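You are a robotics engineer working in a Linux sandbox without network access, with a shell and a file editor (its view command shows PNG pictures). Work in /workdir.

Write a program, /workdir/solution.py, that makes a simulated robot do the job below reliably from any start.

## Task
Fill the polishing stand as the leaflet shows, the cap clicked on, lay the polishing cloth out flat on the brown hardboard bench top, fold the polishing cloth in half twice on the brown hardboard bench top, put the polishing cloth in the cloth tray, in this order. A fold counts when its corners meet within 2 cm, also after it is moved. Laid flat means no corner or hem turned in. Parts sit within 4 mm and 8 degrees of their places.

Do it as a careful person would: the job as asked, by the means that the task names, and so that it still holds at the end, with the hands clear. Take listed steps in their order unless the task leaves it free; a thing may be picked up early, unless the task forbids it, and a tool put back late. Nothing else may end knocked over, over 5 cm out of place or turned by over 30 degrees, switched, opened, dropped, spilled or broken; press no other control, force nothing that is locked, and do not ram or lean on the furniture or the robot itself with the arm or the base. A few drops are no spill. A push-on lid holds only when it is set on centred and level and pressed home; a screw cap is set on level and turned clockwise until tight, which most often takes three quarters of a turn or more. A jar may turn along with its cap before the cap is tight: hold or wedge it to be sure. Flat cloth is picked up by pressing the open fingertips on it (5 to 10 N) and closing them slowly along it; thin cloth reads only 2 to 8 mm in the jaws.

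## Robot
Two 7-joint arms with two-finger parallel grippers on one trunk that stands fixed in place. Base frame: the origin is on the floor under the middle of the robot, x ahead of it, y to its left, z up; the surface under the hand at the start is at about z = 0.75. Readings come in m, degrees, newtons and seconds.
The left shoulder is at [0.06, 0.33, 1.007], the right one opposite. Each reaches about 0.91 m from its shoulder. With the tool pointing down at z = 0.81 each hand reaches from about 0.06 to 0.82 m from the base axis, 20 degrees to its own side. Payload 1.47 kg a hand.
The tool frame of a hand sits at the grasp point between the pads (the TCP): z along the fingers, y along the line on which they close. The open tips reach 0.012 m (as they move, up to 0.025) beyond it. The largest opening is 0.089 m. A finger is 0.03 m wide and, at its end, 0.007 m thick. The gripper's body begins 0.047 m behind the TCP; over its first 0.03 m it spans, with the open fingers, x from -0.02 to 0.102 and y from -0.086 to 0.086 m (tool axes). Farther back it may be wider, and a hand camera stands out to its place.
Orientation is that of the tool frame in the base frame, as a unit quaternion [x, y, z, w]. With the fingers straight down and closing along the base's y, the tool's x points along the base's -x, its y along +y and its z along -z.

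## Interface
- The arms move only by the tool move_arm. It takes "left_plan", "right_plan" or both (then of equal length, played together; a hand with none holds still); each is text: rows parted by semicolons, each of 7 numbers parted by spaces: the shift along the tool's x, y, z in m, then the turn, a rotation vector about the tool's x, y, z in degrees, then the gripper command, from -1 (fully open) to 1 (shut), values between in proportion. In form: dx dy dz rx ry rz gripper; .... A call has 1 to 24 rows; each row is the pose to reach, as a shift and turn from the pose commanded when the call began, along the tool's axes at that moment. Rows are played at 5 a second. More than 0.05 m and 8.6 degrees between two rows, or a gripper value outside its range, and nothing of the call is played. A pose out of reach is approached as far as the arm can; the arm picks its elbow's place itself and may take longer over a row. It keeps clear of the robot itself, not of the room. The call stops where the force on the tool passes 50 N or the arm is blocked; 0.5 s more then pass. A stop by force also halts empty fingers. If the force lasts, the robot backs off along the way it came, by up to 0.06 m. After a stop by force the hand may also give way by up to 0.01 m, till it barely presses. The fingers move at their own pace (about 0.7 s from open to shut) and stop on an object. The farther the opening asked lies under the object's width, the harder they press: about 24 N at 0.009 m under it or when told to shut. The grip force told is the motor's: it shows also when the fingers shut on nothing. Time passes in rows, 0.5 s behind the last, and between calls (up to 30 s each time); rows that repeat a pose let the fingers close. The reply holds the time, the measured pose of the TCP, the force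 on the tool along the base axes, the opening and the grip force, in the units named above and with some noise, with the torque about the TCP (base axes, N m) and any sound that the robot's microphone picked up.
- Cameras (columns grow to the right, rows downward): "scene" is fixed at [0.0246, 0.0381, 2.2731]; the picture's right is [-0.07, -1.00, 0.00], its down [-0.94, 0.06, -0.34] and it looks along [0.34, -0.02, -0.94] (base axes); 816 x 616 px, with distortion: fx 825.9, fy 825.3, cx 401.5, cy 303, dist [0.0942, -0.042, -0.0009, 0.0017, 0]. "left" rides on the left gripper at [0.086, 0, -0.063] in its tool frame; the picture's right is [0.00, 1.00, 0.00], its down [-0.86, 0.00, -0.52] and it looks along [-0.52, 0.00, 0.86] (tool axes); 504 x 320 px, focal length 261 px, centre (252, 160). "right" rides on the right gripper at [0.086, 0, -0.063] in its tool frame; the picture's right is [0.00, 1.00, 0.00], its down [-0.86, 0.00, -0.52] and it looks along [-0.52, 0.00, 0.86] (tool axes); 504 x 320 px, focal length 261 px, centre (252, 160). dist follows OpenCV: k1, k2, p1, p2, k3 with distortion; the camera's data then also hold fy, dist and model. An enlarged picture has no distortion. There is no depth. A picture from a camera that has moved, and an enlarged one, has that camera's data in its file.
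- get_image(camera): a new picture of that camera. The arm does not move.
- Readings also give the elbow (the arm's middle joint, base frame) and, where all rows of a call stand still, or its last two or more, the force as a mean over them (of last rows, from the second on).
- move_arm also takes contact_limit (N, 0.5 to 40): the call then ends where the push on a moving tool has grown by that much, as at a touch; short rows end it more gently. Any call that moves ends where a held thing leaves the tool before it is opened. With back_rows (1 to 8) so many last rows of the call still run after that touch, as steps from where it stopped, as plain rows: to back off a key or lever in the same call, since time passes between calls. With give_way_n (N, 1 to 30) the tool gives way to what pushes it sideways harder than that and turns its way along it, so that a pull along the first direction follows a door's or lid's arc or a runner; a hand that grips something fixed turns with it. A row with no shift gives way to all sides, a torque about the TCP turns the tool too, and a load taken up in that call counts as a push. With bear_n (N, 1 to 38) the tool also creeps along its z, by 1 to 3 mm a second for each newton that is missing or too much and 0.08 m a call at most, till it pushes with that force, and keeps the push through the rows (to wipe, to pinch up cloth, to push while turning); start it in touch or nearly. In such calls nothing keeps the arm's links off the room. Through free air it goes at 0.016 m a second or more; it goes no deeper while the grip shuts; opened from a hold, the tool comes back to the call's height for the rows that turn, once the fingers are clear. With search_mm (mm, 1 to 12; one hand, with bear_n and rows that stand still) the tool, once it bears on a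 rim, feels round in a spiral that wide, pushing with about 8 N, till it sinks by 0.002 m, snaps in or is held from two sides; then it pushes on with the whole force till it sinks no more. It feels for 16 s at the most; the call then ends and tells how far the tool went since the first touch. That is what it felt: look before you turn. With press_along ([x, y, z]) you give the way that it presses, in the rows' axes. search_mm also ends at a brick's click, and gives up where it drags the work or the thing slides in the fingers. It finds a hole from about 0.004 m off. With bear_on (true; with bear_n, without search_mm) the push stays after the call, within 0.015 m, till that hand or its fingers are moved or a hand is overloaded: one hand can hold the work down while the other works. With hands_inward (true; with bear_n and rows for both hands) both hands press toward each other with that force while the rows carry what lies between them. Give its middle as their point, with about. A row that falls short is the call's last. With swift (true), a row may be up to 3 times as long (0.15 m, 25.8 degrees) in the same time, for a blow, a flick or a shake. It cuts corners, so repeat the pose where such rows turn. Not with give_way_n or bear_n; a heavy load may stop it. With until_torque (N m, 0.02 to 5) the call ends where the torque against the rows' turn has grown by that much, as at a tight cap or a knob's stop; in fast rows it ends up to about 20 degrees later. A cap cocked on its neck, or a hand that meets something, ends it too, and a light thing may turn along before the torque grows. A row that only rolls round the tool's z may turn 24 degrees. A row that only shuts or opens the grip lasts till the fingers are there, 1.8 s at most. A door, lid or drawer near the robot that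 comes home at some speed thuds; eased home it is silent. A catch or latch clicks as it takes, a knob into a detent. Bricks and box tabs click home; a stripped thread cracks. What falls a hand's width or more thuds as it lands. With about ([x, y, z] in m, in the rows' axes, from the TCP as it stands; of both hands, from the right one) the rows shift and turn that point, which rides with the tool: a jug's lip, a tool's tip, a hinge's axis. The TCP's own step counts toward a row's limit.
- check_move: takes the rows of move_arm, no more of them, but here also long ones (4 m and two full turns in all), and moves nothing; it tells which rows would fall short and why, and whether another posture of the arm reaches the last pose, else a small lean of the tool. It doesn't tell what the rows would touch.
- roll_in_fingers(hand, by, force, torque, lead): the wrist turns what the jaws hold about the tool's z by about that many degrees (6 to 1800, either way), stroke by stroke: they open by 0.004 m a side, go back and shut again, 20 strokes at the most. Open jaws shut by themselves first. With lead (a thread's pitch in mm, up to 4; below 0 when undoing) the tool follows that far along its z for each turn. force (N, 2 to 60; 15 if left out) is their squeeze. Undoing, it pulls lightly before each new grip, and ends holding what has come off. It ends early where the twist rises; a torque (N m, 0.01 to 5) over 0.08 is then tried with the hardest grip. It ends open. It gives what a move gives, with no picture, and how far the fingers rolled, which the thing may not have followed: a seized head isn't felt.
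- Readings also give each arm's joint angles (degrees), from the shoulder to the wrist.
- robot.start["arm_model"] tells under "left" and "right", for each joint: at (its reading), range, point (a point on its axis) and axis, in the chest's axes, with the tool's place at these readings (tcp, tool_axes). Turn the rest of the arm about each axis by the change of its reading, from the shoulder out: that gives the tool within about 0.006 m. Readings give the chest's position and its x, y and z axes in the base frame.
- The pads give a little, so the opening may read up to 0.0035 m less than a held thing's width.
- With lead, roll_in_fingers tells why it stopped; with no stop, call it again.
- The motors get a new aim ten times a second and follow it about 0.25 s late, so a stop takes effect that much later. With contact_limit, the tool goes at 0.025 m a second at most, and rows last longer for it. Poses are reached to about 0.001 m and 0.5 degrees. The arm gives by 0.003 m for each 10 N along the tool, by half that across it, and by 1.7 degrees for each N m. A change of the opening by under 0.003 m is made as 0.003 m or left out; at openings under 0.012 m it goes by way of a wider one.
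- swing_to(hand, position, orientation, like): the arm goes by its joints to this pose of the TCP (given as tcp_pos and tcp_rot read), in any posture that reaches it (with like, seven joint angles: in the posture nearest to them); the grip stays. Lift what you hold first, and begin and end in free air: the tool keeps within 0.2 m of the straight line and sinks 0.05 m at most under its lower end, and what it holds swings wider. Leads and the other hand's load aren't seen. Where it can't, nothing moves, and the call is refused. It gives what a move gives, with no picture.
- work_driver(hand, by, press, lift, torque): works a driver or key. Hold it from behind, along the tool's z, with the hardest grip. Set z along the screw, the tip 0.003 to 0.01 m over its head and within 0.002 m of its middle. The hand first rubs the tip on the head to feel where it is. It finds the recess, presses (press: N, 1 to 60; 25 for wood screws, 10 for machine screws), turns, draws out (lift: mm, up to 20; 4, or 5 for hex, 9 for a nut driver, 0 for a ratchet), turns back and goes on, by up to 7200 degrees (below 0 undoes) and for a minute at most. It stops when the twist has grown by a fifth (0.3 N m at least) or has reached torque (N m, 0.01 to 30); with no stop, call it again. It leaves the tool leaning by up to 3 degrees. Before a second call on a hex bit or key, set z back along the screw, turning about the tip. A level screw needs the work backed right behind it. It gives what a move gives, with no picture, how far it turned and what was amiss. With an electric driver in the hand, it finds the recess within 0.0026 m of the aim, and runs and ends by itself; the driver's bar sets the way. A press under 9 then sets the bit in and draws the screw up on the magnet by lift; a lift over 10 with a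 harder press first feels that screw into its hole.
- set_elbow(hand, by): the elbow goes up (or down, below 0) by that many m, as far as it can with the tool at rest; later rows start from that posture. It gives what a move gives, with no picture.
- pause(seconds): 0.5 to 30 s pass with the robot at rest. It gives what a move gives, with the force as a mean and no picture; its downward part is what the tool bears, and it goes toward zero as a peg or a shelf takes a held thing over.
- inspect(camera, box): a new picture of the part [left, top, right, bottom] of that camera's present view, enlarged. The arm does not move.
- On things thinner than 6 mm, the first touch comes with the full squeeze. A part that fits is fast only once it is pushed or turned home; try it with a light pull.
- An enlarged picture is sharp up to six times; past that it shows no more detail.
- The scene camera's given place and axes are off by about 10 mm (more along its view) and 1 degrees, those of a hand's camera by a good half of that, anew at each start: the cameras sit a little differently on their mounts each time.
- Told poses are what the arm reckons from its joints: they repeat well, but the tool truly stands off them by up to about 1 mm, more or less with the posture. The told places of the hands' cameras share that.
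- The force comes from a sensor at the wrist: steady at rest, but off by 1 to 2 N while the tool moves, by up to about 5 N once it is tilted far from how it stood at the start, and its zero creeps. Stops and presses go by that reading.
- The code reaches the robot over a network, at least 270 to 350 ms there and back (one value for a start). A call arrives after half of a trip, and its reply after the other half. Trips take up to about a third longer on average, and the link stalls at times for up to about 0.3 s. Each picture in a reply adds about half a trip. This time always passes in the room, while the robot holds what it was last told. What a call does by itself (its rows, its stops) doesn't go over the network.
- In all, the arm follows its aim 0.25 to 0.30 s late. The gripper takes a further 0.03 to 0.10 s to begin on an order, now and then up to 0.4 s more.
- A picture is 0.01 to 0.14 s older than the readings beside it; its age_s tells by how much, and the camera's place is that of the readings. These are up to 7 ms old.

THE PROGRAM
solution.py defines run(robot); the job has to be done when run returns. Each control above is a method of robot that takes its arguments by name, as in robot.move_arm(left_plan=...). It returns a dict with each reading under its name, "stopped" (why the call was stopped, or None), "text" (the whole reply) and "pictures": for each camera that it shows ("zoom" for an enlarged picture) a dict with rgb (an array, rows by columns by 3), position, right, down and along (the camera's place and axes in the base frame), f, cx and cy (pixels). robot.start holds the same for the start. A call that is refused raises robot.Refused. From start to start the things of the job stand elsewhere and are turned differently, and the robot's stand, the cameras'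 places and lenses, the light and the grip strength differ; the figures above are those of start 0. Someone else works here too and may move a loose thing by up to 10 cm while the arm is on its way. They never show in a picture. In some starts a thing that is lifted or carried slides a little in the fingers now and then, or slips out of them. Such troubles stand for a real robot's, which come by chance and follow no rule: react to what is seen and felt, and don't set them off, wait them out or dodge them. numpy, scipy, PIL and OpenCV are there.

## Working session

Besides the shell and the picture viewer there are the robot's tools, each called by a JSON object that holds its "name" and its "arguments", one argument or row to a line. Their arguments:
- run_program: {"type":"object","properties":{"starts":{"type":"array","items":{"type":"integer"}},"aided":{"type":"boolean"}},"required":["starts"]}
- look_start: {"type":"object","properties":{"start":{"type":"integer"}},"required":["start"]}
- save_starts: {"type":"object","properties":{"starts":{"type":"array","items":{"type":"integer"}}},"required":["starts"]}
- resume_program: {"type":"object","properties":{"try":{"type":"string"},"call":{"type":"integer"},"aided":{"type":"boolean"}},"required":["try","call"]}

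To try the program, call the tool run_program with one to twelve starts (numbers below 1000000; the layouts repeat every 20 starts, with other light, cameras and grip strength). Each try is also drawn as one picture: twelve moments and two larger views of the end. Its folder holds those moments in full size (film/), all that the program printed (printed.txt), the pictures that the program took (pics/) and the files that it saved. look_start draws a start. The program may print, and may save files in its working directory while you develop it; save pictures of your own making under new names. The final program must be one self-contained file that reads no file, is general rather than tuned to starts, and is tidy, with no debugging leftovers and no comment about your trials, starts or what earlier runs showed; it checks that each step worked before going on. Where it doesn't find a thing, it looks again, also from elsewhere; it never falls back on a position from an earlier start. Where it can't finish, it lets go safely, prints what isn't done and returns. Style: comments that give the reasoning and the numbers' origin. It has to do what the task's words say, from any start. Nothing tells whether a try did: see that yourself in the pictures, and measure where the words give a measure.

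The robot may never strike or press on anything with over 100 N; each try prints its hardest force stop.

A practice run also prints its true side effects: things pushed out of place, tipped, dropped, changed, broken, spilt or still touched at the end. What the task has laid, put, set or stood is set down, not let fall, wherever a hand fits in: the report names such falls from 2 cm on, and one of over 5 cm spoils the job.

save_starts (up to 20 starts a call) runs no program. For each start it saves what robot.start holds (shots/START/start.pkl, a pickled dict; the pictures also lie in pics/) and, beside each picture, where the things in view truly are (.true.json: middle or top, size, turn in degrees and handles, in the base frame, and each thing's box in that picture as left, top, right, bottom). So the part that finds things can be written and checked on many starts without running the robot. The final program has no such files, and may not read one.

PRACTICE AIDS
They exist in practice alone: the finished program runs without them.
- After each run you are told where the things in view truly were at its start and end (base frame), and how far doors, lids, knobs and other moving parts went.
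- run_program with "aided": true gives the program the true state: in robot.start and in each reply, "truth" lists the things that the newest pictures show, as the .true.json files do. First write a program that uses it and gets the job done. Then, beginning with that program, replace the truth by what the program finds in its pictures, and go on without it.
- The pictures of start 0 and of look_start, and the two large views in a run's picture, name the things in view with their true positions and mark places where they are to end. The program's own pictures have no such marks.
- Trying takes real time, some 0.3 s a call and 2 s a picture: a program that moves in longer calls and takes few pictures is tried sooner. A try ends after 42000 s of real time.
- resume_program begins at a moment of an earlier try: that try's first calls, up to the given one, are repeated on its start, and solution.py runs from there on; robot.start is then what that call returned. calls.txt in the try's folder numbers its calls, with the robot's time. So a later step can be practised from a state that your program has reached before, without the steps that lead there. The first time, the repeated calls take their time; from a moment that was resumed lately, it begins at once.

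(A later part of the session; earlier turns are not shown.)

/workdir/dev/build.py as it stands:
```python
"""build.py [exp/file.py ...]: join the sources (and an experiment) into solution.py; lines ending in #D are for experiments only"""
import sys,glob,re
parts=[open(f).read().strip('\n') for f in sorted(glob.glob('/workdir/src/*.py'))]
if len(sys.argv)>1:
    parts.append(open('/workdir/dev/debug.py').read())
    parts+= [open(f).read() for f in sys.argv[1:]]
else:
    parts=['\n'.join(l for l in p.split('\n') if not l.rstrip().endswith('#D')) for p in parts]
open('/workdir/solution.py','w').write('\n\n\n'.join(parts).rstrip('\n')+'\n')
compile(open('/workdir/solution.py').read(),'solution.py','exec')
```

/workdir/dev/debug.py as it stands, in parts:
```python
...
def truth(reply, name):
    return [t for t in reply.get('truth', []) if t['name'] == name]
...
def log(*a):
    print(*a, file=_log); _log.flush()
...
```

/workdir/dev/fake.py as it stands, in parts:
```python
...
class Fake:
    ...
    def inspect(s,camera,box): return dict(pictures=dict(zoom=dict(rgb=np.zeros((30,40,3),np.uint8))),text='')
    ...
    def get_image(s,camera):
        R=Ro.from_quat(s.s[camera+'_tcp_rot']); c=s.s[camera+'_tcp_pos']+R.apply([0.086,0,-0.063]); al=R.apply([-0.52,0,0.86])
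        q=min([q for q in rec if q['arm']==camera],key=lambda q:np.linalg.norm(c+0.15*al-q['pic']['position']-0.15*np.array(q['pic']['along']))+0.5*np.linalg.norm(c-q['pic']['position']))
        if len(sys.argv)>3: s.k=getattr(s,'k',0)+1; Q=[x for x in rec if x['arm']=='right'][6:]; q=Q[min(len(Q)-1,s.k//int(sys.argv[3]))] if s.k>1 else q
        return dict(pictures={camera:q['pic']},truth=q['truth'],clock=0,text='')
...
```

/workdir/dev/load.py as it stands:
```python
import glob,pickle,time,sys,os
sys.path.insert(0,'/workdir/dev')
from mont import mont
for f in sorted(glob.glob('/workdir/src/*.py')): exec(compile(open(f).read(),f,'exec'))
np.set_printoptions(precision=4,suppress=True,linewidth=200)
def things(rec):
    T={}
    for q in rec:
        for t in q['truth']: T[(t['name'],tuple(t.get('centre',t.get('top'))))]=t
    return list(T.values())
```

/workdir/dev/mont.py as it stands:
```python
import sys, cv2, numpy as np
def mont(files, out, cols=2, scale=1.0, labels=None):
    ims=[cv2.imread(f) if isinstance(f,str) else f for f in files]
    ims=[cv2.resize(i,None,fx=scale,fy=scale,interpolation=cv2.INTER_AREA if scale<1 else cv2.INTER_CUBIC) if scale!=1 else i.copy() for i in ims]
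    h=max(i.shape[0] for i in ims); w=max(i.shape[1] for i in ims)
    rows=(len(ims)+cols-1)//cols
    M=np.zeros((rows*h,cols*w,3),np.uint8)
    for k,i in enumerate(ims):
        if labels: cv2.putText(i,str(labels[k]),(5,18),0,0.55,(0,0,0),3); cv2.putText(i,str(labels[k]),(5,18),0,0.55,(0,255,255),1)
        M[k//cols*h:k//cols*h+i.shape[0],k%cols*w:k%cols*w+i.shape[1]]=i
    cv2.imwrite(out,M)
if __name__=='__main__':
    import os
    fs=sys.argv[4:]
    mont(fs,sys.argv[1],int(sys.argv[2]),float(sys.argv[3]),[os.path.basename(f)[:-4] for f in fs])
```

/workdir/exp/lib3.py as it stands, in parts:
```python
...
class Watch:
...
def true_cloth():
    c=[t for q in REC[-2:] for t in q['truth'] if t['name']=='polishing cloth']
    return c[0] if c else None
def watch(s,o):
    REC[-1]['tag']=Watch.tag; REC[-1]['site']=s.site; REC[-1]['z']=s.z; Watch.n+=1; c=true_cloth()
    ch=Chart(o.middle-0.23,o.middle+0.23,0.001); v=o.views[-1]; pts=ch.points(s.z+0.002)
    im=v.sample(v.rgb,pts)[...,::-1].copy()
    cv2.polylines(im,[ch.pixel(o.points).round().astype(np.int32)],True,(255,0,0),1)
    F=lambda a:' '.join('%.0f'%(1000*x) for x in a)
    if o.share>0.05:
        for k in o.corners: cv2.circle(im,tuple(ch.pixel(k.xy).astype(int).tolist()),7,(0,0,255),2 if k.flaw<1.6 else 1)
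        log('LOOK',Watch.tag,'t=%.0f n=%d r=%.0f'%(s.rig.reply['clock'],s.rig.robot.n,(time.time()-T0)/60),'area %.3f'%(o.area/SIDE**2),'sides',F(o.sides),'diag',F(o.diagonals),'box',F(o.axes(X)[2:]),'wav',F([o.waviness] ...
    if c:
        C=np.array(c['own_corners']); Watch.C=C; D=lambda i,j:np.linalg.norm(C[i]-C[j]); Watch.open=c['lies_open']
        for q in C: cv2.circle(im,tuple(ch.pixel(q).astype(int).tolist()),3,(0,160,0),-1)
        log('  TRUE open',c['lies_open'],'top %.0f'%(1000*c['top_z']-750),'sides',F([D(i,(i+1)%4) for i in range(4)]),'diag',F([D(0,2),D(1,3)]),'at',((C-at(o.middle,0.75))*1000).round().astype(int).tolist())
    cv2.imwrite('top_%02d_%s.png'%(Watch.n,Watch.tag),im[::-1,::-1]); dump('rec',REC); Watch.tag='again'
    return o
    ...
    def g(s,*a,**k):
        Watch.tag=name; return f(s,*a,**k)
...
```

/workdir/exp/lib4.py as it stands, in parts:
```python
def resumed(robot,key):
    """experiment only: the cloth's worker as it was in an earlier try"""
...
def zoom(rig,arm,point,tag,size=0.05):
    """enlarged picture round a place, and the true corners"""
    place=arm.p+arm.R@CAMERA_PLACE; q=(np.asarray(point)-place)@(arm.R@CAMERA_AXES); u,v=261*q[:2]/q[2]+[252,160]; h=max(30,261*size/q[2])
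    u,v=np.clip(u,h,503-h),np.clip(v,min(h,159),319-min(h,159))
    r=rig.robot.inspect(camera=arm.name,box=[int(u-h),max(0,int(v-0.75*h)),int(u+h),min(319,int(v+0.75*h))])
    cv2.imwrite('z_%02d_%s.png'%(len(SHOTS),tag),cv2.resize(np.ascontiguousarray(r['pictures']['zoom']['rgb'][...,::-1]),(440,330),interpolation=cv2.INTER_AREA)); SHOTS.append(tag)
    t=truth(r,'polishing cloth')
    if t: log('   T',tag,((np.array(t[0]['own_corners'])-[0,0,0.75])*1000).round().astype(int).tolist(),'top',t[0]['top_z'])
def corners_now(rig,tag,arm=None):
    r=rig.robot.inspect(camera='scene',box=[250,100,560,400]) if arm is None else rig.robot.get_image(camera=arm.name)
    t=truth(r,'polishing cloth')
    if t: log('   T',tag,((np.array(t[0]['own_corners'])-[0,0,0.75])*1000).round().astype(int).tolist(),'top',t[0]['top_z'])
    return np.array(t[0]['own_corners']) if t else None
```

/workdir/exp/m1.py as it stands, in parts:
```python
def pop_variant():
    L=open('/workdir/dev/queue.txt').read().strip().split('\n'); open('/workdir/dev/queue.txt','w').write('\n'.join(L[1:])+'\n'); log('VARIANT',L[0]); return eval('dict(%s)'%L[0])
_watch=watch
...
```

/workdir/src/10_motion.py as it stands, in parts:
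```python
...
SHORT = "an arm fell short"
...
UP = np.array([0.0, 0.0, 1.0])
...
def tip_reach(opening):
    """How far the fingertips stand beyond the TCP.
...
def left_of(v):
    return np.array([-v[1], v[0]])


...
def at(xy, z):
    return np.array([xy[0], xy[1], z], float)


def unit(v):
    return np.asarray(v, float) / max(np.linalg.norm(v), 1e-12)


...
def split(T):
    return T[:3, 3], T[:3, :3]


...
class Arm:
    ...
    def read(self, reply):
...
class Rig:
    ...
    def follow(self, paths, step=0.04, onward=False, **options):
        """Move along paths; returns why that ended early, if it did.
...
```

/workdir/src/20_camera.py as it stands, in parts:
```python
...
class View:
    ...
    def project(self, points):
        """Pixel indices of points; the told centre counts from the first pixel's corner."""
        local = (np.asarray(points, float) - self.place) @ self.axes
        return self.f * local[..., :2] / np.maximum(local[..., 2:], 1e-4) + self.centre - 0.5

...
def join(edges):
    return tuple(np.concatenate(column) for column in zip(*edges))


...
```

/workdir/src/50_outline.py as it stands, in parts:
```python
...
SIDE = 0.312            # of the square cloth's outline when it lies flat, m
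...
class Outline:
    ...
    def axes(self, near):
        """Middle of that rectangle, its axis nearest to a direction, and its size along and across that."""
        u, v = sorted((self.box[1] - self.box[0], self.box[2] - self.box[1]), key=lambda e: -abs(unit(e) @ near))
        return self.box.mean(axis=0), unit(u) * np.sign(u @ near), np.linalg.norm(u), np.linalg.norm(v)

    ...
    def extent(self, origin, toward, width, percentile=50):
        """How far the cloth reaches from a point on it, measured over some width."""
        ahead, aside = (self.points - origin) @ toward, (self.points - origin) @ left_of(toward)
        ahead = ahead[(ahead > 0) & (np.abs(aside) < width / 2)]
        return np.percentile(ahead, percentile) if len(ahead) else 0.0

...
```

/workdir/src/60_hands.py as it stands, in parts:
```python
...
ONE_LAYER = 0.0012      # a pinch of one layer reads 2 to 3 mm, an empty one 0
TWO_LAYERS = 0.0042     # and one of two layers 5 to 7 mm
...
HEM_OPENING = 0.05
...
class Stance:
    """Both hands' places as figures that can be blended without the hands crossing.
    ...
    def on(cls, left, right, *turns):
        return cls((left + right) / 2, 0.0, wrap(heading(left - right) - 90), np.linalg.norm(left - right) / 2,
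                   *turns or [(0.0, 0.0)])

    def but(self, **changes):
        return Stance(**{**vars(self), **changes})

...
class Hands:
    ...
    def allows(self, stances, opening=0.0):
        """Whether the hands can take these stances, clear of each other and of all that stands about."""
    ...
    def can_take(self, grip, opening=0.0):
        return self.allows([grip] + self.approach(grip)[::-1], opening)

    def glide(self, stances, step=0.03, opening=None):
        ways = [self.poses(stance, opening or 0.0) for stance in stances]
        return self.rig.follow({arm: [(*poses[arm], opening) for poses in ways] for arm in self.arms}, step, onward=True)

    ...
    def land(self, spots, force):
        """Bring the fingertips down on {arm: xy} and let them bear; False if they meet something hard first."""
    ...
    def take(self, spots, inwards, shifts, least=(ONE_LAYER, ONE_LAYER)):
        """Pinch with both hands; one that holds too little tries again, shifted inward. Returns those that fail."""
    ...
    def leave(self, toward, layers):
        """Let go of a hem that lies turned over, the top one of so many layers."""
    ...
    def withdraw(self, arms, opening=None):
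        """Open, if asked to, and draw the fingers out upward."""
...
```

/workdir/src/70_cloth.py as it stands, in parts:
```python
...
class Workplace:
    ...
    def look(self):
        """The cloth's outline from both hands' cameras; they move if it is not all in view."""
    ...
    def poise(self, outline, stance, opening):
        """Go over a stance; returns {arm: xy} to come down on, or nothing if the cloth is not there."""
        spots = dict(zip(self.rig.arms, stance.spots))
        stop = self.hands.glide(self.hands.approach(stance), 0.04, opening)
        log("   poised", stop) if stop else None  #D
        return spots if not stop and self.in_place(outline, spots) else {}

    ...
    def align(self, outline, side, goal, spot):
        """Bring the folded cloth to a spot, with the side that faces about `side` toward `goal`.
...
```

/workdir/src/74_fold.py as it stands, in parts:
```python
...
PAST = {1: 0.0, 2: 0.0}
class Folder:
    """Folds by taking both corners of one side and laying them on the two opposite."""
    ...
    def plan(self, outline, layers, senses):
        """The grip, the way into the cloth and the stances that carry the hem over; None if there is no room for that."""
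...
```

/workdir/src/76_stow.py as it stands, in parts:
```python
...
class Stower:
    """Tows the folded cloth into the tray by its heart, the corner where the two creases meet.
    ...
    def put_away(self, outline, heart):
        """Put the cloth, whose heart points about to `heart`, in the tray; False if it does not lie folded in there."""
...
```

```bash
cd /workdir && cat > exp/m2.py <<'E'
def pop_variant():
    L=open('/workdir/dev/queue.txt').read().strip().split('\n'); open('/workdir/dev/queue.txt','w').write('\n'.join(L[1:])+'\n'); log('VARIANT',L[0]); return eval('dict(%s)'%L[0])
_watch=watch
def watch(s,o):
    tag=Watch.tag; _watch(s,o)
    if Watch.C is not None and o.share<0.7: log('   G',tag,np.round(1000*np.sort(spatial.distance.pdist(Watch.C))),((Watch.C-at(o.middle,0.75))*1000).round().astype(int).tolist())
    return o
def both(rig,tag,size=0.09):
    for a in rig.arms: zoom(rig,a,a.tip-0.01*UP,tag+a.name[0],size)
def squeeze(rig,start,end,rows,press,ff):
    ws=[*np.linspace(start,end,rows+1)[1:],end,end]
    rig.follow({a:[(a.p-ff*(tip_reach(w)-tip_reach(start))*a.R[:,2],None,w) for w in ws] for a in rig.arms},onward=True,bear_n=press)
def grip_for(o,layers,g):
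    sense=g('sense',1); k=str(layers)
    m,ahead,_,_=o.axes(sense*X); side=left_of(ahead)*sense
    spots=[]
    for h,inset in zip((1,-1),g('inset'+k,(0.015,0.015))):
        ends=[max(o.quad,key=lambda xy:(xy-m)@(s*ahead+h*side)) for s in(1,-1)]; mid=np.mean(ends,axis=0)+g('shift'+k,0)*ahead
        inside=mid-h*0.03*side; spots.append(inside+h*side*(o.extent(inside,h*side,0.06,50)-inset))
    grip=Stance.on(*spots)
    yaws=grip.angle+np.array((90,-90) if layers==2 else (-90,90)); return grip.but(yaws=yaws,pitches=np.array(g('pitch'+k,(0,0)),float))
def drape(c,o,layers,g):
    hands,rig=c.hands,c.rig; sense=g('sense',1); k=str(layers)
    grip=grip_for(o,layers,g); opening=g('opening'+k,0.05 if layers==1 else 0.085); yaws=grip.yaws
    length=SIDE/2-opening/2; lean=g('lean',0); up=g('up',0.02)
    last=grip.but(middle=c.site+sense*(SIDE/4-opening/2)*X,angle=0,yaws=yaws-grip.angle,half=grip.half+g('taut',0.001))
    rolls=lean*sense*np.sign(last.yaws)*np.array([1,1])
    way=[grip.but(height=0.05),grip.but(height=length+up)]+[last.but(middle=last.middle-sense*far*X,height=h,rolls=rolls*r) for far,h,r in g('lay',[(length+0.04,length+up,0),(length+0.005,length-0.01,0),(0.04,0.04,1),(0,0.004*layers+0.004,1)])]
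    log('  drape',grip.angle,'take',hands.can_take(grip,opening),'way',hands.allows(way))
    Watch.tag='drape'+k
    sp=c.poise(o,grip,opening); press=g('press'+k,7)
    hands.land(sp,press); squeeze(rig,opening,0,g('rows',14),press,g('ff',1)); log('   pinch l',*['%.1f'%(1000*a.width) for a in rig.arms],*[a.force[2] for a in rig.arms])
    corners_now(rig,'pinch',rig.left)
    if g('spy'): both(rig,'pinch',0.06)
    hands.glide(way[:2],g('step',0.015)); log('   lifted',*[a.width for a in rig.arms]); corners_now(rig,'hang',rig.left)
    if g('spy'): both(rig,'hang',0.085)
    hands.glide(way[2:],g('step',0.015)); corners_now(rig,'down',rig.left)
    if g('spy'): both(rig,'down',0.06)
    hands.leave(sense*X,2*layers)
    return c.look()
def scan(c,o,g):
    hands,rig=c.hands,c.rig
    for k,(opening,press,rows,ff,inset,pitch) in enumerate(g('scan')):
        v=dict(inset2=(inset/1000,0.015),pitch2=(pitch,0)); opening/=1000
        grip=grip_for(o,2,v.get); C0=Watch.C.copy()
        sp=c.poise(o,grip,opening); hands.land(sp,press); squeeze(rig,opening,0,rows,press,ff)
        w=[a.width for a in rig.arms]; F=[a.force[2] for a in rig.arms]
        r=rig.robot.get_image(camera='left'); C=np.array(truth(r,'polishing cloth')[0]['own_corners']); zoom(rig,rig.left,rig.left.tip-0.01*UP,'p%d'%k,0.06)
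        log('  SCAN',(opening,press,rows,ff,inset,pitch),'w',np.round(1000*np.array(w),1),'F',np.round(F),'dx',np.round(1000*(C-C0)[:,0]),'dy',np.round(1000*(C-C0)[:,1]))
        squeeze(rig,0,opening,rows,press,ff); hands.withdraw(rig.arms); Watch.tag='open'; o=c.look()
    return o
def run(robot):
    import traceback
    try:
        v=pop_variant(); g=v.get; globals().update(g('set',{}))
        c=resumed(robot,g('key','061_110')); o=c.look()
        for op in g('ops'):
            if op=='one': o=drape(c,o,1,g)
            if op=='turn': o,crease=c.align(o,g('sense',1)*X,g('goal',-1)*Y,c.site)
            if op=='two': o=drape(c,o,2,g)
            if op=='scan': o=scan(c,o,g)
            if op=='stow':
                heart=-unit(Watch.C.mean(axis=0)[:2]-o.middle); log('PUT',Stower(c).put_away(o,heart))
    except Exception: log(traceback.format_exc())
E
cat > dev/queue.txt <<'E'
ops=['scan'],scan=[(85,5,18,1,15,0),(85,3,18,1,15,0),(85,7,18,1,15,0),(65,5,14,1,15,0),(85,5,18,1,9,0),(85,5,18,1,15,4)]
ops=['two'],spy=1,press2=5,rows=18,up=0.05
E
python3 dev/build.py exp/lib3.py exp/lib4.py exp/m2.py
```

```text
(no output)
```

{"name": "resume_program", "arguments": {
  "try": "063_start110",
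  "call": 303,
  "aided": true
}}

```text
start 110: the program ran to its end; ended at 890 s after 78 calls; force stops 0; side effects: none; picture: runs/066_start110/film.png
truly, at the start (base frame, m): compound bar middle [0.548, 0.548, 0.78], turned -116.0 degrees; compound bar middle [0.422, 0.277, 0.78], turned -166.0 degrees; compound bar middle [0.479, 0.435, 0.78], turned 55.0 degrees; compound bar middle [0.529, 0.225, 0.78], turned -168.0 degrees; felt wheel middle [0.456, 0.081, 0.76], turned 175.0 degrees; felt wheel middle [0.431, 0.192, 0.76], turned -12.0 degrees; felt wheel middle [0.398, 0.381, 0.76], turned 90.0 degrees; felt wheel middle [0.486, 0.367, 0.76], turned -25.0 degrees; alloy polish middle [0.533, 0.119, 0.795], turned 154.0 degrees; polish cap middle [0.496, 0.584, 0.758], turned -37.0 degrees; polishing cloth middle [0.531, -0.022, 0.768], its own corners [[0.604, 0.062, 0.751], [0.607, -0.072, 0.751], [0.571, -0.126, 0.751], [0.371, -0.007, 0.751]], 36% lying open; brown hardboard bench top top [0.7, 0.01, 0.75], turned -90.0 degrees; polish tray top [0.639, -0.374, 0.754], turned -101.0 degrees; polishing stand middle [0.635, 0.345, 0.769], turned -90.0 degrees; leaflet middle [0.851, 0.321, 0.883], turned -88.0 degrees; cloth tray middle [0.639, -0.374, 0.765], turned -101.0 degrees
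truly, at the end (base frame, m): compound bar middle [0.667, 0.436, 0.788], turned 180.0 degrees; compound bar middle [0.667, 0.393, 0.788], turned -90.0 degrees; compound bar middle [0.667, 0.352, 0.788], turned 90.0 degrees; compound bar middle [0.666, 0.31, 0.788], turned 90.0 degrees; felt wheel middle [0.599, 0.319, 0.768], turned -127.0 degrees; felt wheel middle [0.6, 0.428, 0.768], turned 0.0 degrees; felt wheel middle [0.6, 0.374, 0.768], turned 87.0 degrees; felt wheel middle [0.599, 0.266, 0.768], turned -120.0 degrees; alloy polish middle [0.662, 0.261, 0.803], turned -119.0 degrees; polish cap middle [0.662, 0.261, 0.844], turned -79.0 degrees; polishing cloth middle [0.552, -0.011, 0.752], its own corners [[0.701, 0.075, 0.753], [0.396, 0.041, 0.767], [0.388, 0.046, 0.751], [0.703, 0.069, 0.751]], 51% lying open; brown hardboard bench top top [0.7, 0.01, 0.75], turned -90.0 degrees; polish tray top [0.639, -0.374, 0.754], turned -101.0 degrees; polishing stand middle [0.634, 0.347, 0.769], turned -91.0 degrees; cloth tray middle [0.639, -0.374, 0.765], turned -101.0 degrees
```

{"name": "resume_program", "arguments": {
  "try": "063_start110",
  "call": 303,
  "aided": true
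}}

```text
start 110: the program ran to its end; ended at 733 s after 27 calls; force stops 0; side effects: none; picture: runs/067_start110/film.png
truly, at the start (base frame, m): compound bar middle [0.548, 0.548, 0.78], turned -116.0 degrees; compound bar middle [0.422, 0.277, 0.78], turned -166.0 degrees; compound bar middle [0.479, 0.435, 0.78], turned 55.0 degrees; compound bar middle [0.529, 0.225, 0.78], turned -168.0 degrees; felt wheel middle [0.456, 0.081, 0.76], turned 175.0 degrees; felt wheel middle [0.431, 0.192, 0.76], turned -12.0 degrees; felt wheel middle [0.398, 0.381, 0.76], turned 90.0 degrees; felt wheel middle [0.486, 0.367, 0.76], turned -25.0 degrees; alloy polish middle [0.533, 0.119, 0.795], turned 154.0 degrees; polish cap middle [0.496, 0.584, 0.758], turned -37.0 degrees; polishing cloth middle [0.531, -0.022, 0.768], its own corners [[0.604, 0.062, 0.751], [0.607, -0.072, 0.751], [0.571, -0.126, 0.751], [0.371, -0.007, 0.751]], 36% lying open; brown hardboard bench top top [0.7, 0.01, 0.75], turned -90.0 degrees; polish tray top [0.639, -0.374, 0.754], turned -101.0 degrees; polishing stand middle [0.635, 0.345, 0.769], turned -90.0 degrees; leaflet middle [0.851, 0.321, 0.883], turned -88.0 degrees; cloth tray middle [0.639, -0.374, 0.765], turned -101.0 degrees
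truly, at the end (base frame, m): compound bar middle [0.667, 0.436, 0.788], turned 180.0 degrees; compound bar middle [0.667, 0.393, 0.788], turned -90.0 degrees; compound bar middle [0.667, 0.352, 0.788], turned 90.0 degrees; compound bar middle [0.666, 0.31, 0.788], turned 90.0 degrees; felt wheel middle [0.599, 0.319, 0.768], turned -127.0 degrees; felt wheel middle [0.6, 0.428, 0.768], turned 0.0 degrees; felt wheel middle [0.6, 0.374, 0.768], turned 87.0 degrees; felt wheel middle [0.599, 0.266, 0.768], turned -120.0 degrees; alloy polish middle [0.662, 0.261, 0.803], turned -119.0 degrees; polish cap middle [0.662, 0.261, 0.844], turned -79.0 degrees; polishing cloth middle [0.589, -0.021, 0.756], its own corners [[0.518, 0.044, 0.751], [0.506, 0.037, 0.758], [0.478, -0.013, 0.751], [0.508, 0.033, 0.751]], 27% lying open; brown hardboard bench top top [0.7, 0.01, 0.75], turned -90.0 degrees; polish tray top [0.639, -0.374, 0.754], turned -101.0 degrees; polishing stand middle [0.634, 0.347, 0.769], turned -91.0 degrees; cloth tray middle [0.639, -0.374, 0.765], turned -101.0 degrees
```

```bash
cd /workdir; for r in 066 067; do cut -c1-170 runs/${r}_start110/log.txt | grep -E "SCAN|   G|VAR|Err|line|pinch l|T (pinch|hang|down) |lifted"; done; python3 dev/mont.py /tmp/m.png 5 0.7 runs/066_start110/z_*.png runs/066_start110/top_07*.png runs/067_start110/top_02*.png runs/067_start110/z_0*.png
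```

```text
VARIANT ops=['scan'],scan=[(85,5,18,1,15,0),(85,3,18,1,15,0),(85,7,18,1,15,0),(65,5,14,1,15,0),(85,5,18,1,9,0),(85,5,18,1,15,4)]
   G heap [  8.  16. 303. 309. 312. 317.] [[155, 83, 4], [-153, 67, 14], [-162, 67, 1], [150, 77, 1]]
  SCAN (0.085, 5, 18, 1, 15, 0) w [5.1 6.7] F [6. 5.] dx [-38.  39.  29. -38.] dy [-1.  0. -2.  0.]
   G open [ 11.  23. 295. 305. 312. 322.] [[154, 83, 4], [-150, 61, 17], [-167, 61, 1], [144, 81, 1]]
  SCAN (0.085, 3, 18, 1, 15, 0) w [13.4  3.5] F [3. 3.] dx [-28.  32.  31. -28.] dy [1. 4. 3. 2.]
   G open [  9.  21. 297. 306. 311. 319.] [[151, 88, 4], [-153, 60, 16], [-167, 60, 1], [143, 85, 1]]
  SCAN (0.085, 7, 18, 1, 15, 0) w [14.4  5.8] F [7. 8.] dx [-27.  35.  34. -27.] dy [-10.   5.   3.  -8.]
   G open [ 10.  21. 299. 308. 314. 323.] [[155, 85, 4], [-152, 61, 16], [-167, 60, 1], [146, 83, 1]]
  SCAN (0.065, 5, 14, 1, 15, 0) w [14.7  6.4] F [5. 4.] dx [-24.  27.  27. -24.] dy [ 1. -2. -2.  1.]
   G open [ 10.  21. 297. 306. 311. 320.] [[152, 87, 4], [-152, 58, 16], [-167, 57, 1], [143, 86, 1]]
  SCAN (0.085, 5, 18, 1, 9, 0) w [15.7  3.2] F [5. 5.] dx [-29.  31.  28. -25.] dy [ -9.  -4.  -6. -10.]
   G open [  7.  19. 303. 308. 316. 321.] [[151, 90, 4], [-155, 56, 15], [-168, 55, 1], [146, 87, 1]]
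  SCAN (0.085, 5, 18, 1, 15, 4) w [4.8 4.8] F [5. 5.] dx [-37.  38.  32. -27.] dy [-4.  1. -2. -8.]
   G open [  7.  19. 307. 309. 314. 316.] [[149, 89, 3], [-156, 55, 17], [-164, 60, 1], [151, 83, 1]]
VARIANT ops=['two'],spy=1,press2=5,rows=18,up=0.05
   G heap [  8.  16. 303. 309. 312. 317.] [[155, 83, 4], [-153, 67, 14], [-162, 67, 1], [150, 77, 1]]
   pinch l 5.1 5.8 4.2 4.6
   T pinch [[672, 70, 3], [439, 54, 18], [417, 51, 1], [667, 66, 1]] top 0.789
   lifted 0.0051 0.0045
   T hang [[569, 64, 45], [533, 45, 49], [551, 25, 10], [549, 57, 43]] top 0.946
   T down [[491, 66, 1], [472, 61, 6], [443, 15, 1], [479, 57, 1]] top 0.801
   G drape2 [ 8. 15. 16. 55. 58. 70.] [[-69, 66, 1], [-81, 59, 8], [-109, 9, 1], [-79, 55, 1]]
```

View /tmp/m.png

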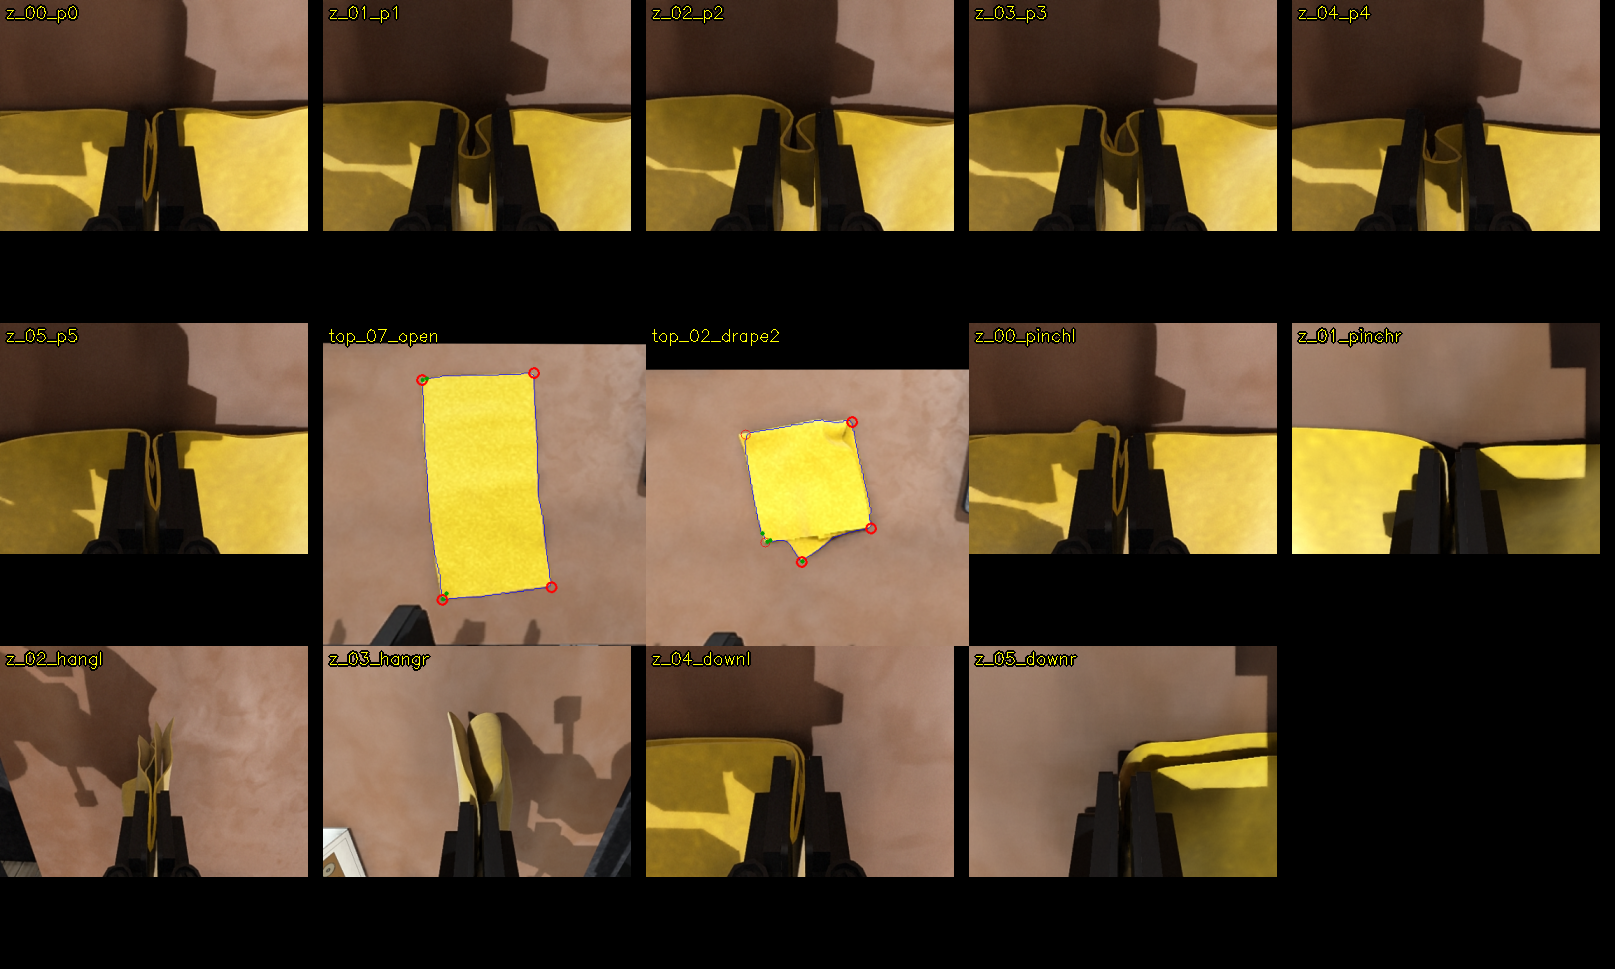

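```bash
cd /workdir && python3 - <<'E'
import cv2,numpy as np
fs=['runs/066_start110/z_00_p0.png','runs/066_start110/z_05_p5.png','runs/067_start110/z_00_pinchl.png','runs/067_start110/z_02_hangl.png','runs/064_start110/z_00_pinchl.png','runs/064_start110/z_02_hangl.png','runs/063_start110/z_06_pinchl.png']
ims=[]
for f in fs:
    im=cv2.imread(f)[90:330,170:270]; im=(255*(im/255.)**0.55).astype(np.uint8)
    ims.append(cv2.resize(im,None,fx=2.6,fy=2.6,interpolation=cv2.INTER_CUBIC))
cv2.imwrite('/tmp/m.png',np.hstack(ims))
E
```

```text
(no output)
```

View /tmp/m.png

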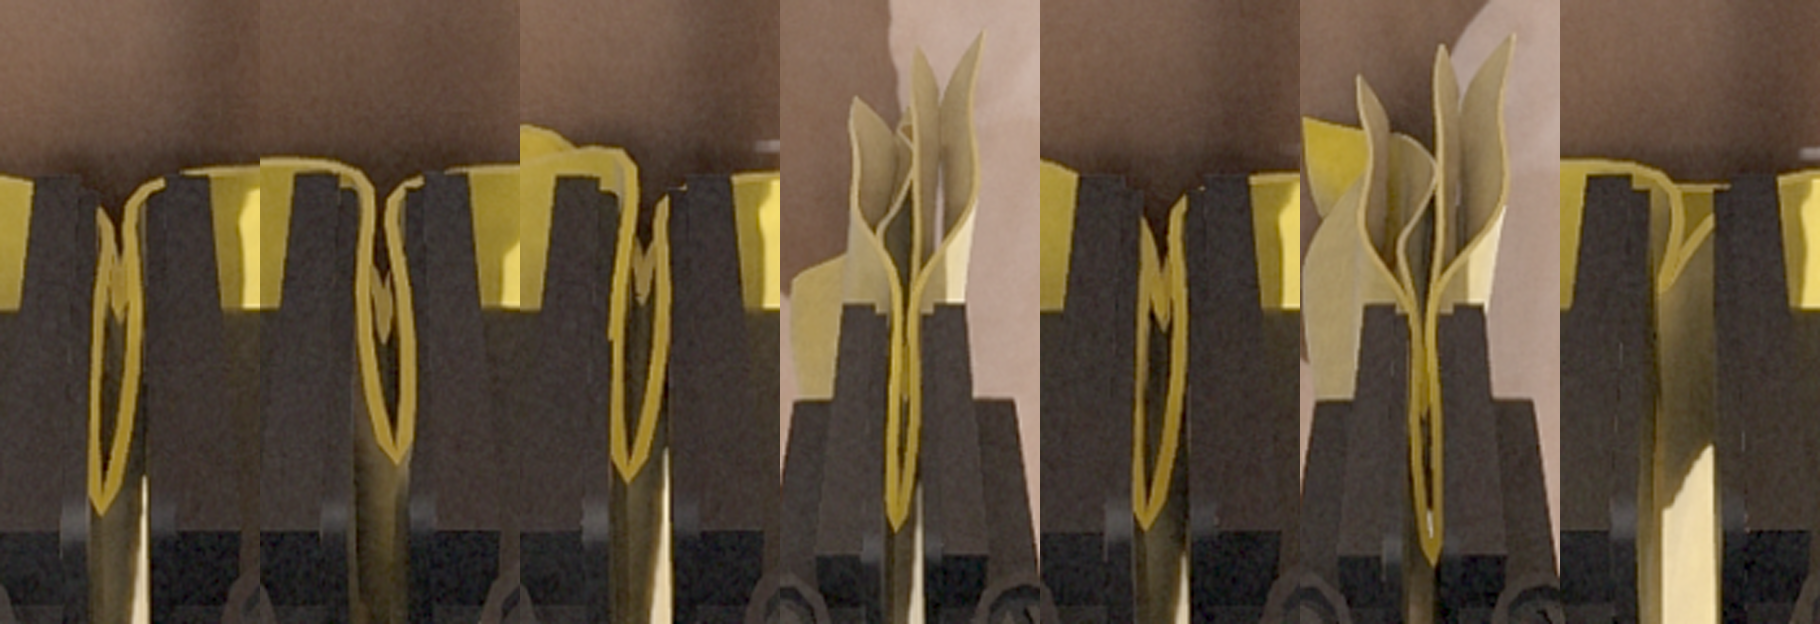

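```bash
cd /workdir && cat dev/hem.py; for s in 100 101 103 104 105 106 107 108 109 110 111 112; do echo "== $s"; grep -E "fold sense|GAPS|pinch l.*r w|carried" runs/061_start$s/log.txt | awk '/fold sense/{f=1} f' | grep -B3 -A1 -E "carried" | grep -E "GAPS|carried" | cut -c1-120; done
```

```text
"""montage of the enlarged views kept by w2.hems: hem.py out cols files"""
import sys,pickle
exec(open('/workdir/dev/load.py').read())
out,cols=sys.argv[1],int(sys.argv[2]); ims=[]
for f in sys.argv[3:]:
    d=pickle.load(open(f,'rb')); e=d['views'][0]; v=View(e['pic'],e['mount'],0.089,e['bench'])
    m=d['box'].mean(0); ch=Chart(m-0.185,m+0.185,0.001); pts=ch.points(d['z']+0.004)
    im=v.sample(v.rgb,pts)[...,::-1].copy()
    for q in d['C']: cv2.circle(im,tuple(ch.pixel(q[:2]).round().astype(int).tolist()),2,(255,0,0),-1)
    im=np.ascontiguousarray(im[::-1,::-1]); cv2.putText(im,f.split('start')[1].replace('.pkl','').replace('/hem',''),(2,12),0,0.45,(255,255,255),1)
    cv2.putText(im,' '.join('%.0f'%(1000*q[2]-750) for q in d['C']),(2,364),0,0.45,(255,255,255),1); ims.append(cv2.resize(im,(370,370)))
while len(ims)%cols: ims.append(np.zeros_like(ims[0]))
cv2.imwrite(out,np.vstack([np.hstack(ims[i:i+cols]) for i in range(0,len(ims),cols)]))
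== 100
   carried None 0.0021 0.0021
  GAPS fold half True quarter False [  2.   9. 305. 306. 307. 308.]
  GAPS fold half True quarter False [  2.   4. 287. 288. 289. 290.]
   carried None 0.0132 0.0084
  GAPS fold half False quarter True [ 2. 13. 15. 16. 29. 31.]
== 101
   carried None 0.0024 0.002
  GAPS fold half True quarter False [  9.  16. 293. 298. 298. 303.]
  GAPS swivel half True quarter False [ 10.  15. 294. 300. 301. 307.]
   carried None 0.008 0.008
  GAPS fold half False quarter True [10. 11. 14. 16. 20. 22.]
== 103
   carried None 0.002 0.002
  GAPS fold half True quarter False [ 10.  17. 297. 303. 308. 313.]
== 104
   carried None 0.0024 0.0024
  GAPS fold half True quarter False [  5.   9. 306. 309. 310. 313.]
  GAPS swivel half True quarter False [  5.   9. 306. 308. 310. 312.]
   carried None 0.0057 0.0081
  GAPS fold half False quarter True [ 4.  7. 13. 16. 17. 19.]
== 105
   carried None 0.0024 0.0024
  GAPS fold half True quarter False [  9.  13. 305. 310. 310. 315.]
  GAPS swivel half True quarter False [  8.  12. 304. 308. 309. 313.]
   carried None 0.0076 0.0024
  GAPS fold half False quarter True [ 9. 18. 19. 20. 26. 30.]
== 106
   carried None 0.0024 0.0019
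  GAPS fold half True quarter False [ 10.  19. 304. 306. 309. 311.]
  GAPS swivel half True quarter False [  9.  20. 302. 305. 305. 307.]
   carried None 0.0016 0.0019
  GAPS fold half False quarter False [ 23.  34.  38. 200. 227. 237.]
   carried None 0.0024 0.0032
  GAPS fold half True quarter False [  4.  19. 300. 302. 305. 307.]
  GAPS swivel half True quarter False [  4.  19. 296. 299. 300. 303.]
   carried None 0.0035 0.0027
  GAPS fold half False quarter True [ 11.  17.  17. 184. 185. 195.]
== 107
   carried None 0.0019 0.0024
  GAPS fold half True quarter False [  8.  43. 271. 276. 311. 316.]
   carried None 0.0016 0.0024
  GAPS fold half True quarter False [ 18.  19. 308. 308. 311. 311.]
   carried None 0.0019 0.0024
  GAPS fold half True quarter False [ 14.  42. 270. 280. 306. 316.]
== 108
   carried None 0.0024 0.004
  GAPS fold half True quarter False [ 14.  34. 278. 291. 298. 311.]
   carried None 0.0032 0.0028
  GAPS fold half True quarter False [  5.  39. 289. 291. 300. 302.]
   carried None 0.0024 0.0116
  GAPS fold half True quarter False [ 60.  66. 290. 297. 308. 313.]
== 109
   carried None 0.002 0.0023
  GAPS fold half True quarter False [ 21.  21. 306. 308. 314. 314.]
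== 110
   carried None 0.0026 0.0019
  GAPS fold half True quarter False [ 20. 116. 300. 300. 308. 311.]
   carried None 0.0026 0.0026
  GAPS fold half True quarter False [ 47.  72. 303. 308. 311. 318.]
   carried None 0.0026 0.0029
  GAPS fold half True quarter False [  5.  15. 305. 308. 313. 316.]
  GAPS swivel half True quarter False [  5.  15. 301. 304. 309. 312.]
   carried None 0.0026 0.0029
  GAPS fold half False quarter True [12. 33. 34. 39. 43. 47.]
== 111
   carried None 0.0024 0.0021
  GAPS fold half True quarter False [ 71.  76. 307. 311. 315. 320.]
   carried None 0.0024 0.0021
  GAPS fold half True quarter False [ 69.  77. 308. 311. 314. 321.]
  GAPS fold half True quarter False [ 69.  76. 271. 274. 299. 311.]
   carried None 0.0046 0.0049
  GAPS fold half False quarter True [26. 29. 61. 74. 75. 89.]
   carried None 0.0021 0.0021
  GAPS fold half False quarter False [ 11.  29. 263. 271. 292. 301.]
== 112
   carried None 0.0024 0.0024
  GAPS fold half True quarter False [  5.  10. 305. 306. 309. 310.]
  GAPS swivel half True quarter False [  5.  10. 305. 307. 309. 311.]
   carried None 0.0048 0.0021
  GAPS fold half False quarter True [ 4. 13. 20. 23. 30. 33.]
```

```bash
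cd /workdir && python3 - <<'E'
import glob,pickle,cv2,numpy as np,subprocess
fs=[]
for f in sorted(glob.glob('runs/061_start*/hem_*_fold.pkl')):
    d=pickle.load(open(f,'rb')); b=d['box']; a=np.linalg.norm(b[1]-b[0])*np.linalg.norm(b[2]-b[1])
    if a<0.035: fs.append(f)
subprocess.run(['python3','dev/hem.py','/tmp/m.png','4']+fs)
im=cv2.imread('/tmp/m.png'); H,W=im.shape[:2]; t=[cv2.resize(im[r+60:r+310,c+60:c+310],(440,440),interpolation=cv2.INTER_CUBIC) for r in range(0,H,370) for c in range(0,W,370)]
cv2.imwrite('/tmp/m.png',np.vstack([np.hstack(t[i:i+4]) for i in range(0,len(t),4)])); print(fs)
E
```

```text
['runs/061_start100/hem_08_fold.pkl', 'runs/061_start101/hem_18_fold.pkl', 'runs/061_start104/hem_06_fold.pkl', 'runs/061_start105/hem_11_fold.pkl', 'runs/061_start106/hem_34_fold.pkl', 'runs/061_start110/hem_31_fold.pkl', 'runs/061_start111/hem_26_fold.pkl', 'runs/061_start112/hem_07_fold.pkl']
```

View /tmp/m.png

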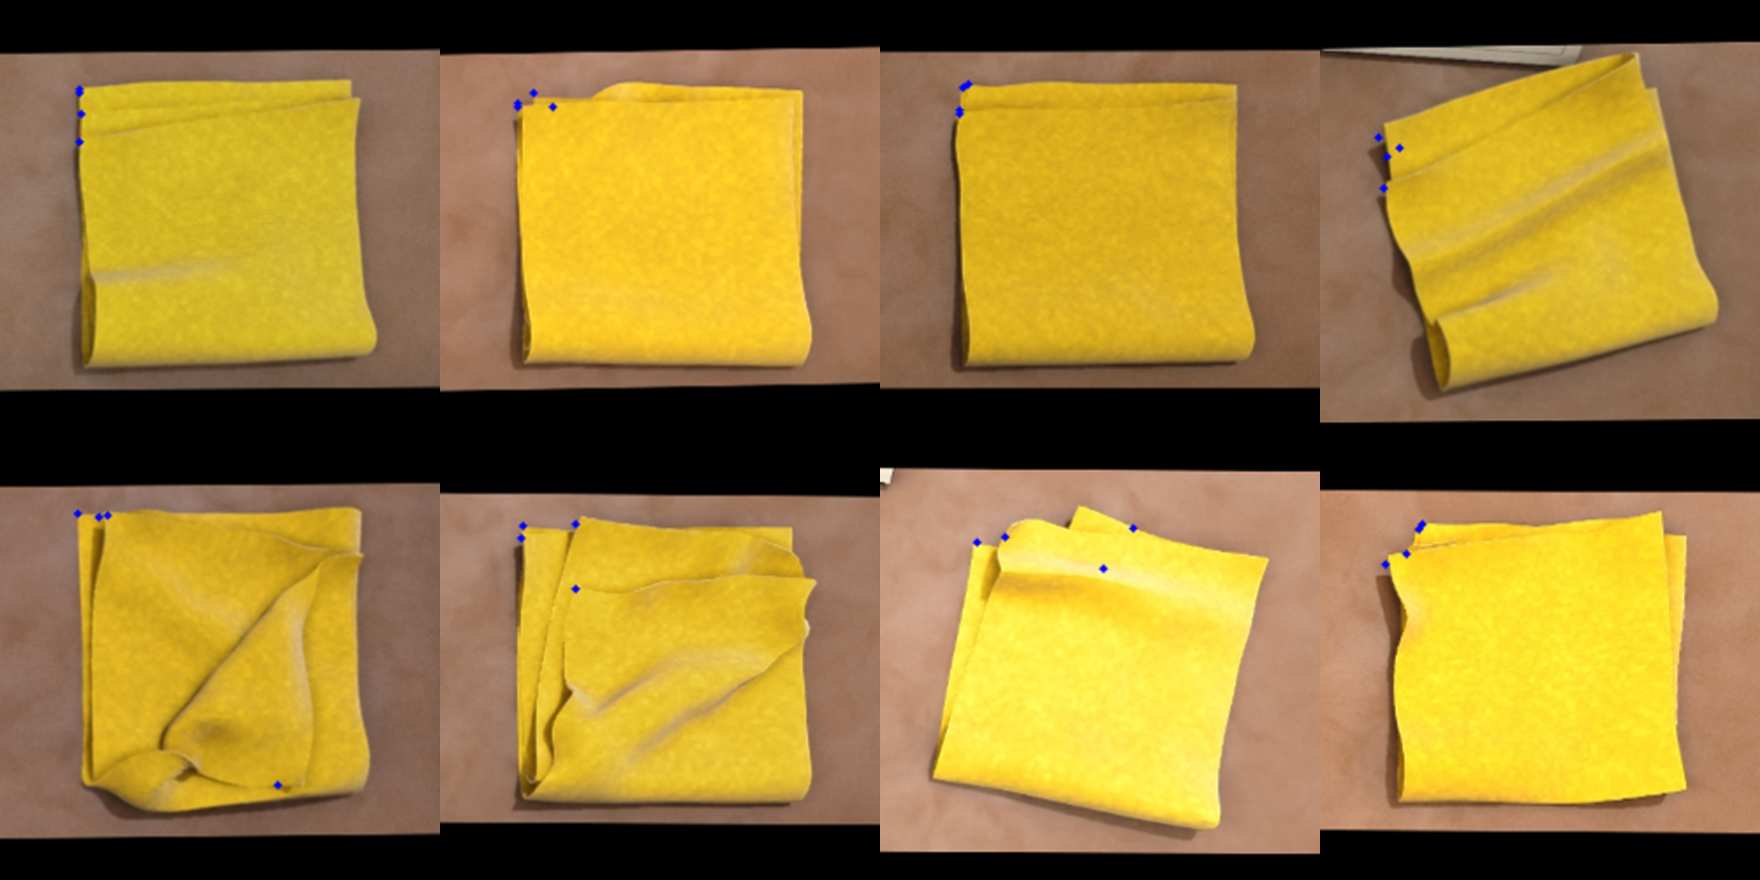

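```bash
cd /workdir && cat > exp/m3.py <<'E'
def carry(c,o,g):
    f=Folder(c); hands,rig=c.hands,c.rig; Watch.tag='fold'
    grip,inward,way=f.plan(o,2,(g('sense',1),))
    spots=c.poise(o,grip,HEM_OPENING)
    hands.take(spots,dict.fromkeys(spots,inward),(0.0,-0.004,0.004),(TWO_LAYERS,ONE_LAYER)); corners_now(rig,'pinch',rig.left)
    if g('spy'): both(rig,'pinch',0.05)
    hands.glide(way,g('step',0.02)); log('   lifted',*[a.width for a in rig.arms],rig.left.tip,rig.right.tip); corners_now(rig,'down',rig.left)
    if g('spy'): both(rig,'down',0.06)
    hands.leave(inward,4); o=c.look()
    v=o.views[0]; uv=v.project([at(p,c.z) for p in o.box]); lo,hi=uv.min(0)-8,uv.max(0)+8
    pic=rig.robot.inspect(camera='left',box=[int(max(0,lo[0])),int(max(0,lo[1])),int(min(503,hi[0])),int(min(319,hi[1]))])['pictures']['zoom']
    cv2.imwrite('z_end.png',cv2.resize(np.ascontiguousarray(pic['rgb'][...,::-1]),(440,400),interpolation=cv2.INTER_AREA))
    return o
OPS={'carry':carry}
E
python3 - <<'E'
import re
s=open('/workdir/exp/m2.py').read()
s=s.replace("            if op=='scan': o=scan(c,o,g)\n","            if op=='scan': o=scan(c,o,g)\n            if op in OPS: o=OPS[op](c,o,g)\n")
open('/workdir/exp/m2.py','w').write(s)
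E
cat > dev/g.sh <<'E'
for r in "$@"; do cut -c1-190 /workdir/runs/${r}_*/log.txt | grep -E "VARIANT|   G|pinch l|lifted|drape|T (pinch|hang|down) |Trace|Error|beyond|line|SHORT|PUT|no way|SCAN" | grep -v -E "G heap|^LOOK" | sed -E 's/ t=[0-9]+ n=[0-9]+//; s/whole.*//'; done
E
cat > dev/queue.txt <<'E'
ops=['carry'],spy=1,set=dict(PAST={2:0.012})
ops=['carry'],spy=1,sense=-1,set=dict(PAST={2:0.012})
E
python3 dev/build.py exp/lib3.py exp/lib4.py exp/m2.py exp/m3.py
```

```text
(no output)
```

{"name": "resume_program", "arguments": {
  "try": "063_start110",
  "call": 303,
  "aided": true
}}

```text
start 110: the program ran to its end; ended at 723 s after 27 calls; force stops 0; side effects: none; picture: runs/068_start110/film.png
truly, at the start (base frame, m): compound bar middle [0.548, 0.548, 0.78], turned -116.0 degrees; compound bar middle [0.422, 0.277, 0.78], turned -166.0 degrees; compound bar middle [0.479, 0.435, 0.78], turned 55.0 degrees; compound bar middle [0.529, 0.225, 0.78], turned -168.0 degrees; felt wheel middle [0.456, 0.081, 0.76], turned 175.0 degrees; felt wheel middle [0.431, 0.192, 0.76], turned -12.0 degrees; felt wheel middle [0.398, 0.381, 0.76], turned 90.0 degrees; felt wheel middle [0.486, 0.367, 0.76], turned -25.0 degrees; alloy polish middle [0.533, 0.119, 0.795], turned 154.0 degrees; polish cap middle [0.496, 0.584, 0.758], turned -37.0 degrees; polishing cloth middle [0.531, -0.022, 0.768], its own corners [[0.604, 0.062, 0.751], [0.607, -0.072, 0.751], [0.571, -0.126, 0.751], [0.371, -0.007, 0.751]], 36% lying open; brown hardboard bench top top [0.7, 0.01, 0.75], turned -90.0 degrees; polish tray top [0.639, -0.374, 0.754], turned -101.0 degrees; polishing stand middle [0.635, 0.345, 0.769], turned -90.0 degrees; leaflet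 middle [0.851, 0.321, 0.883], turned -88.0 degrees; cloth tray middle [0.639, -0.374, 0.765], turned -101.0 degrees
truly, at the end (base frame, m): compound bar middle [0.667, 0.436, 0.788], turned 180.0 degrees; compound bar middle [0.667, 0.393, 0.788], turned -90.0 degrees; compound bar middle [0.667, 0.352, 0.788], turned 90.0 degrees; compound bar middle [0.666, 0.31, 0.788], turned 90.0 degrees; felt wheel middle [0.599, 0.319, 0.768], turned -127.0 degrees; felt wheel middle [0.6, 0.428, 0.768], turned 0.0 degrees; felt wheel middle [0.6, 0.374, 0.768], turned 87.0 degrees; felt wheel middle [0.599, 0.266, 0.768], turned -120.0 degrees; alloy polish middle [0.662, 0.261, 0.803], turned -119.0 degrees; polish cap middle [0.662, 0.261, 0.844], turned -79.0 degrees; polishing cloth middle [0.654, -0.001, 0.755], its own corners [[0.721, 0.078, 0.753], [0.726, 0.08, 0.76], [0.715, 0.079, 0.76], [0.716, 0.072, 0.751]], 27% lying open; brown hardboard bench top top [0.7, 0.01, 0.75], turned -90.0 degrees; polish tray top [0.639, -0.374, 0.754], turned -101.0 degrees; polishing stand middle [0.634, 0.347, 0.769], turned -91.0 degrees; cloth tray middle [0.639, -0.374, 0.765], turned -101.0 degrees
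```

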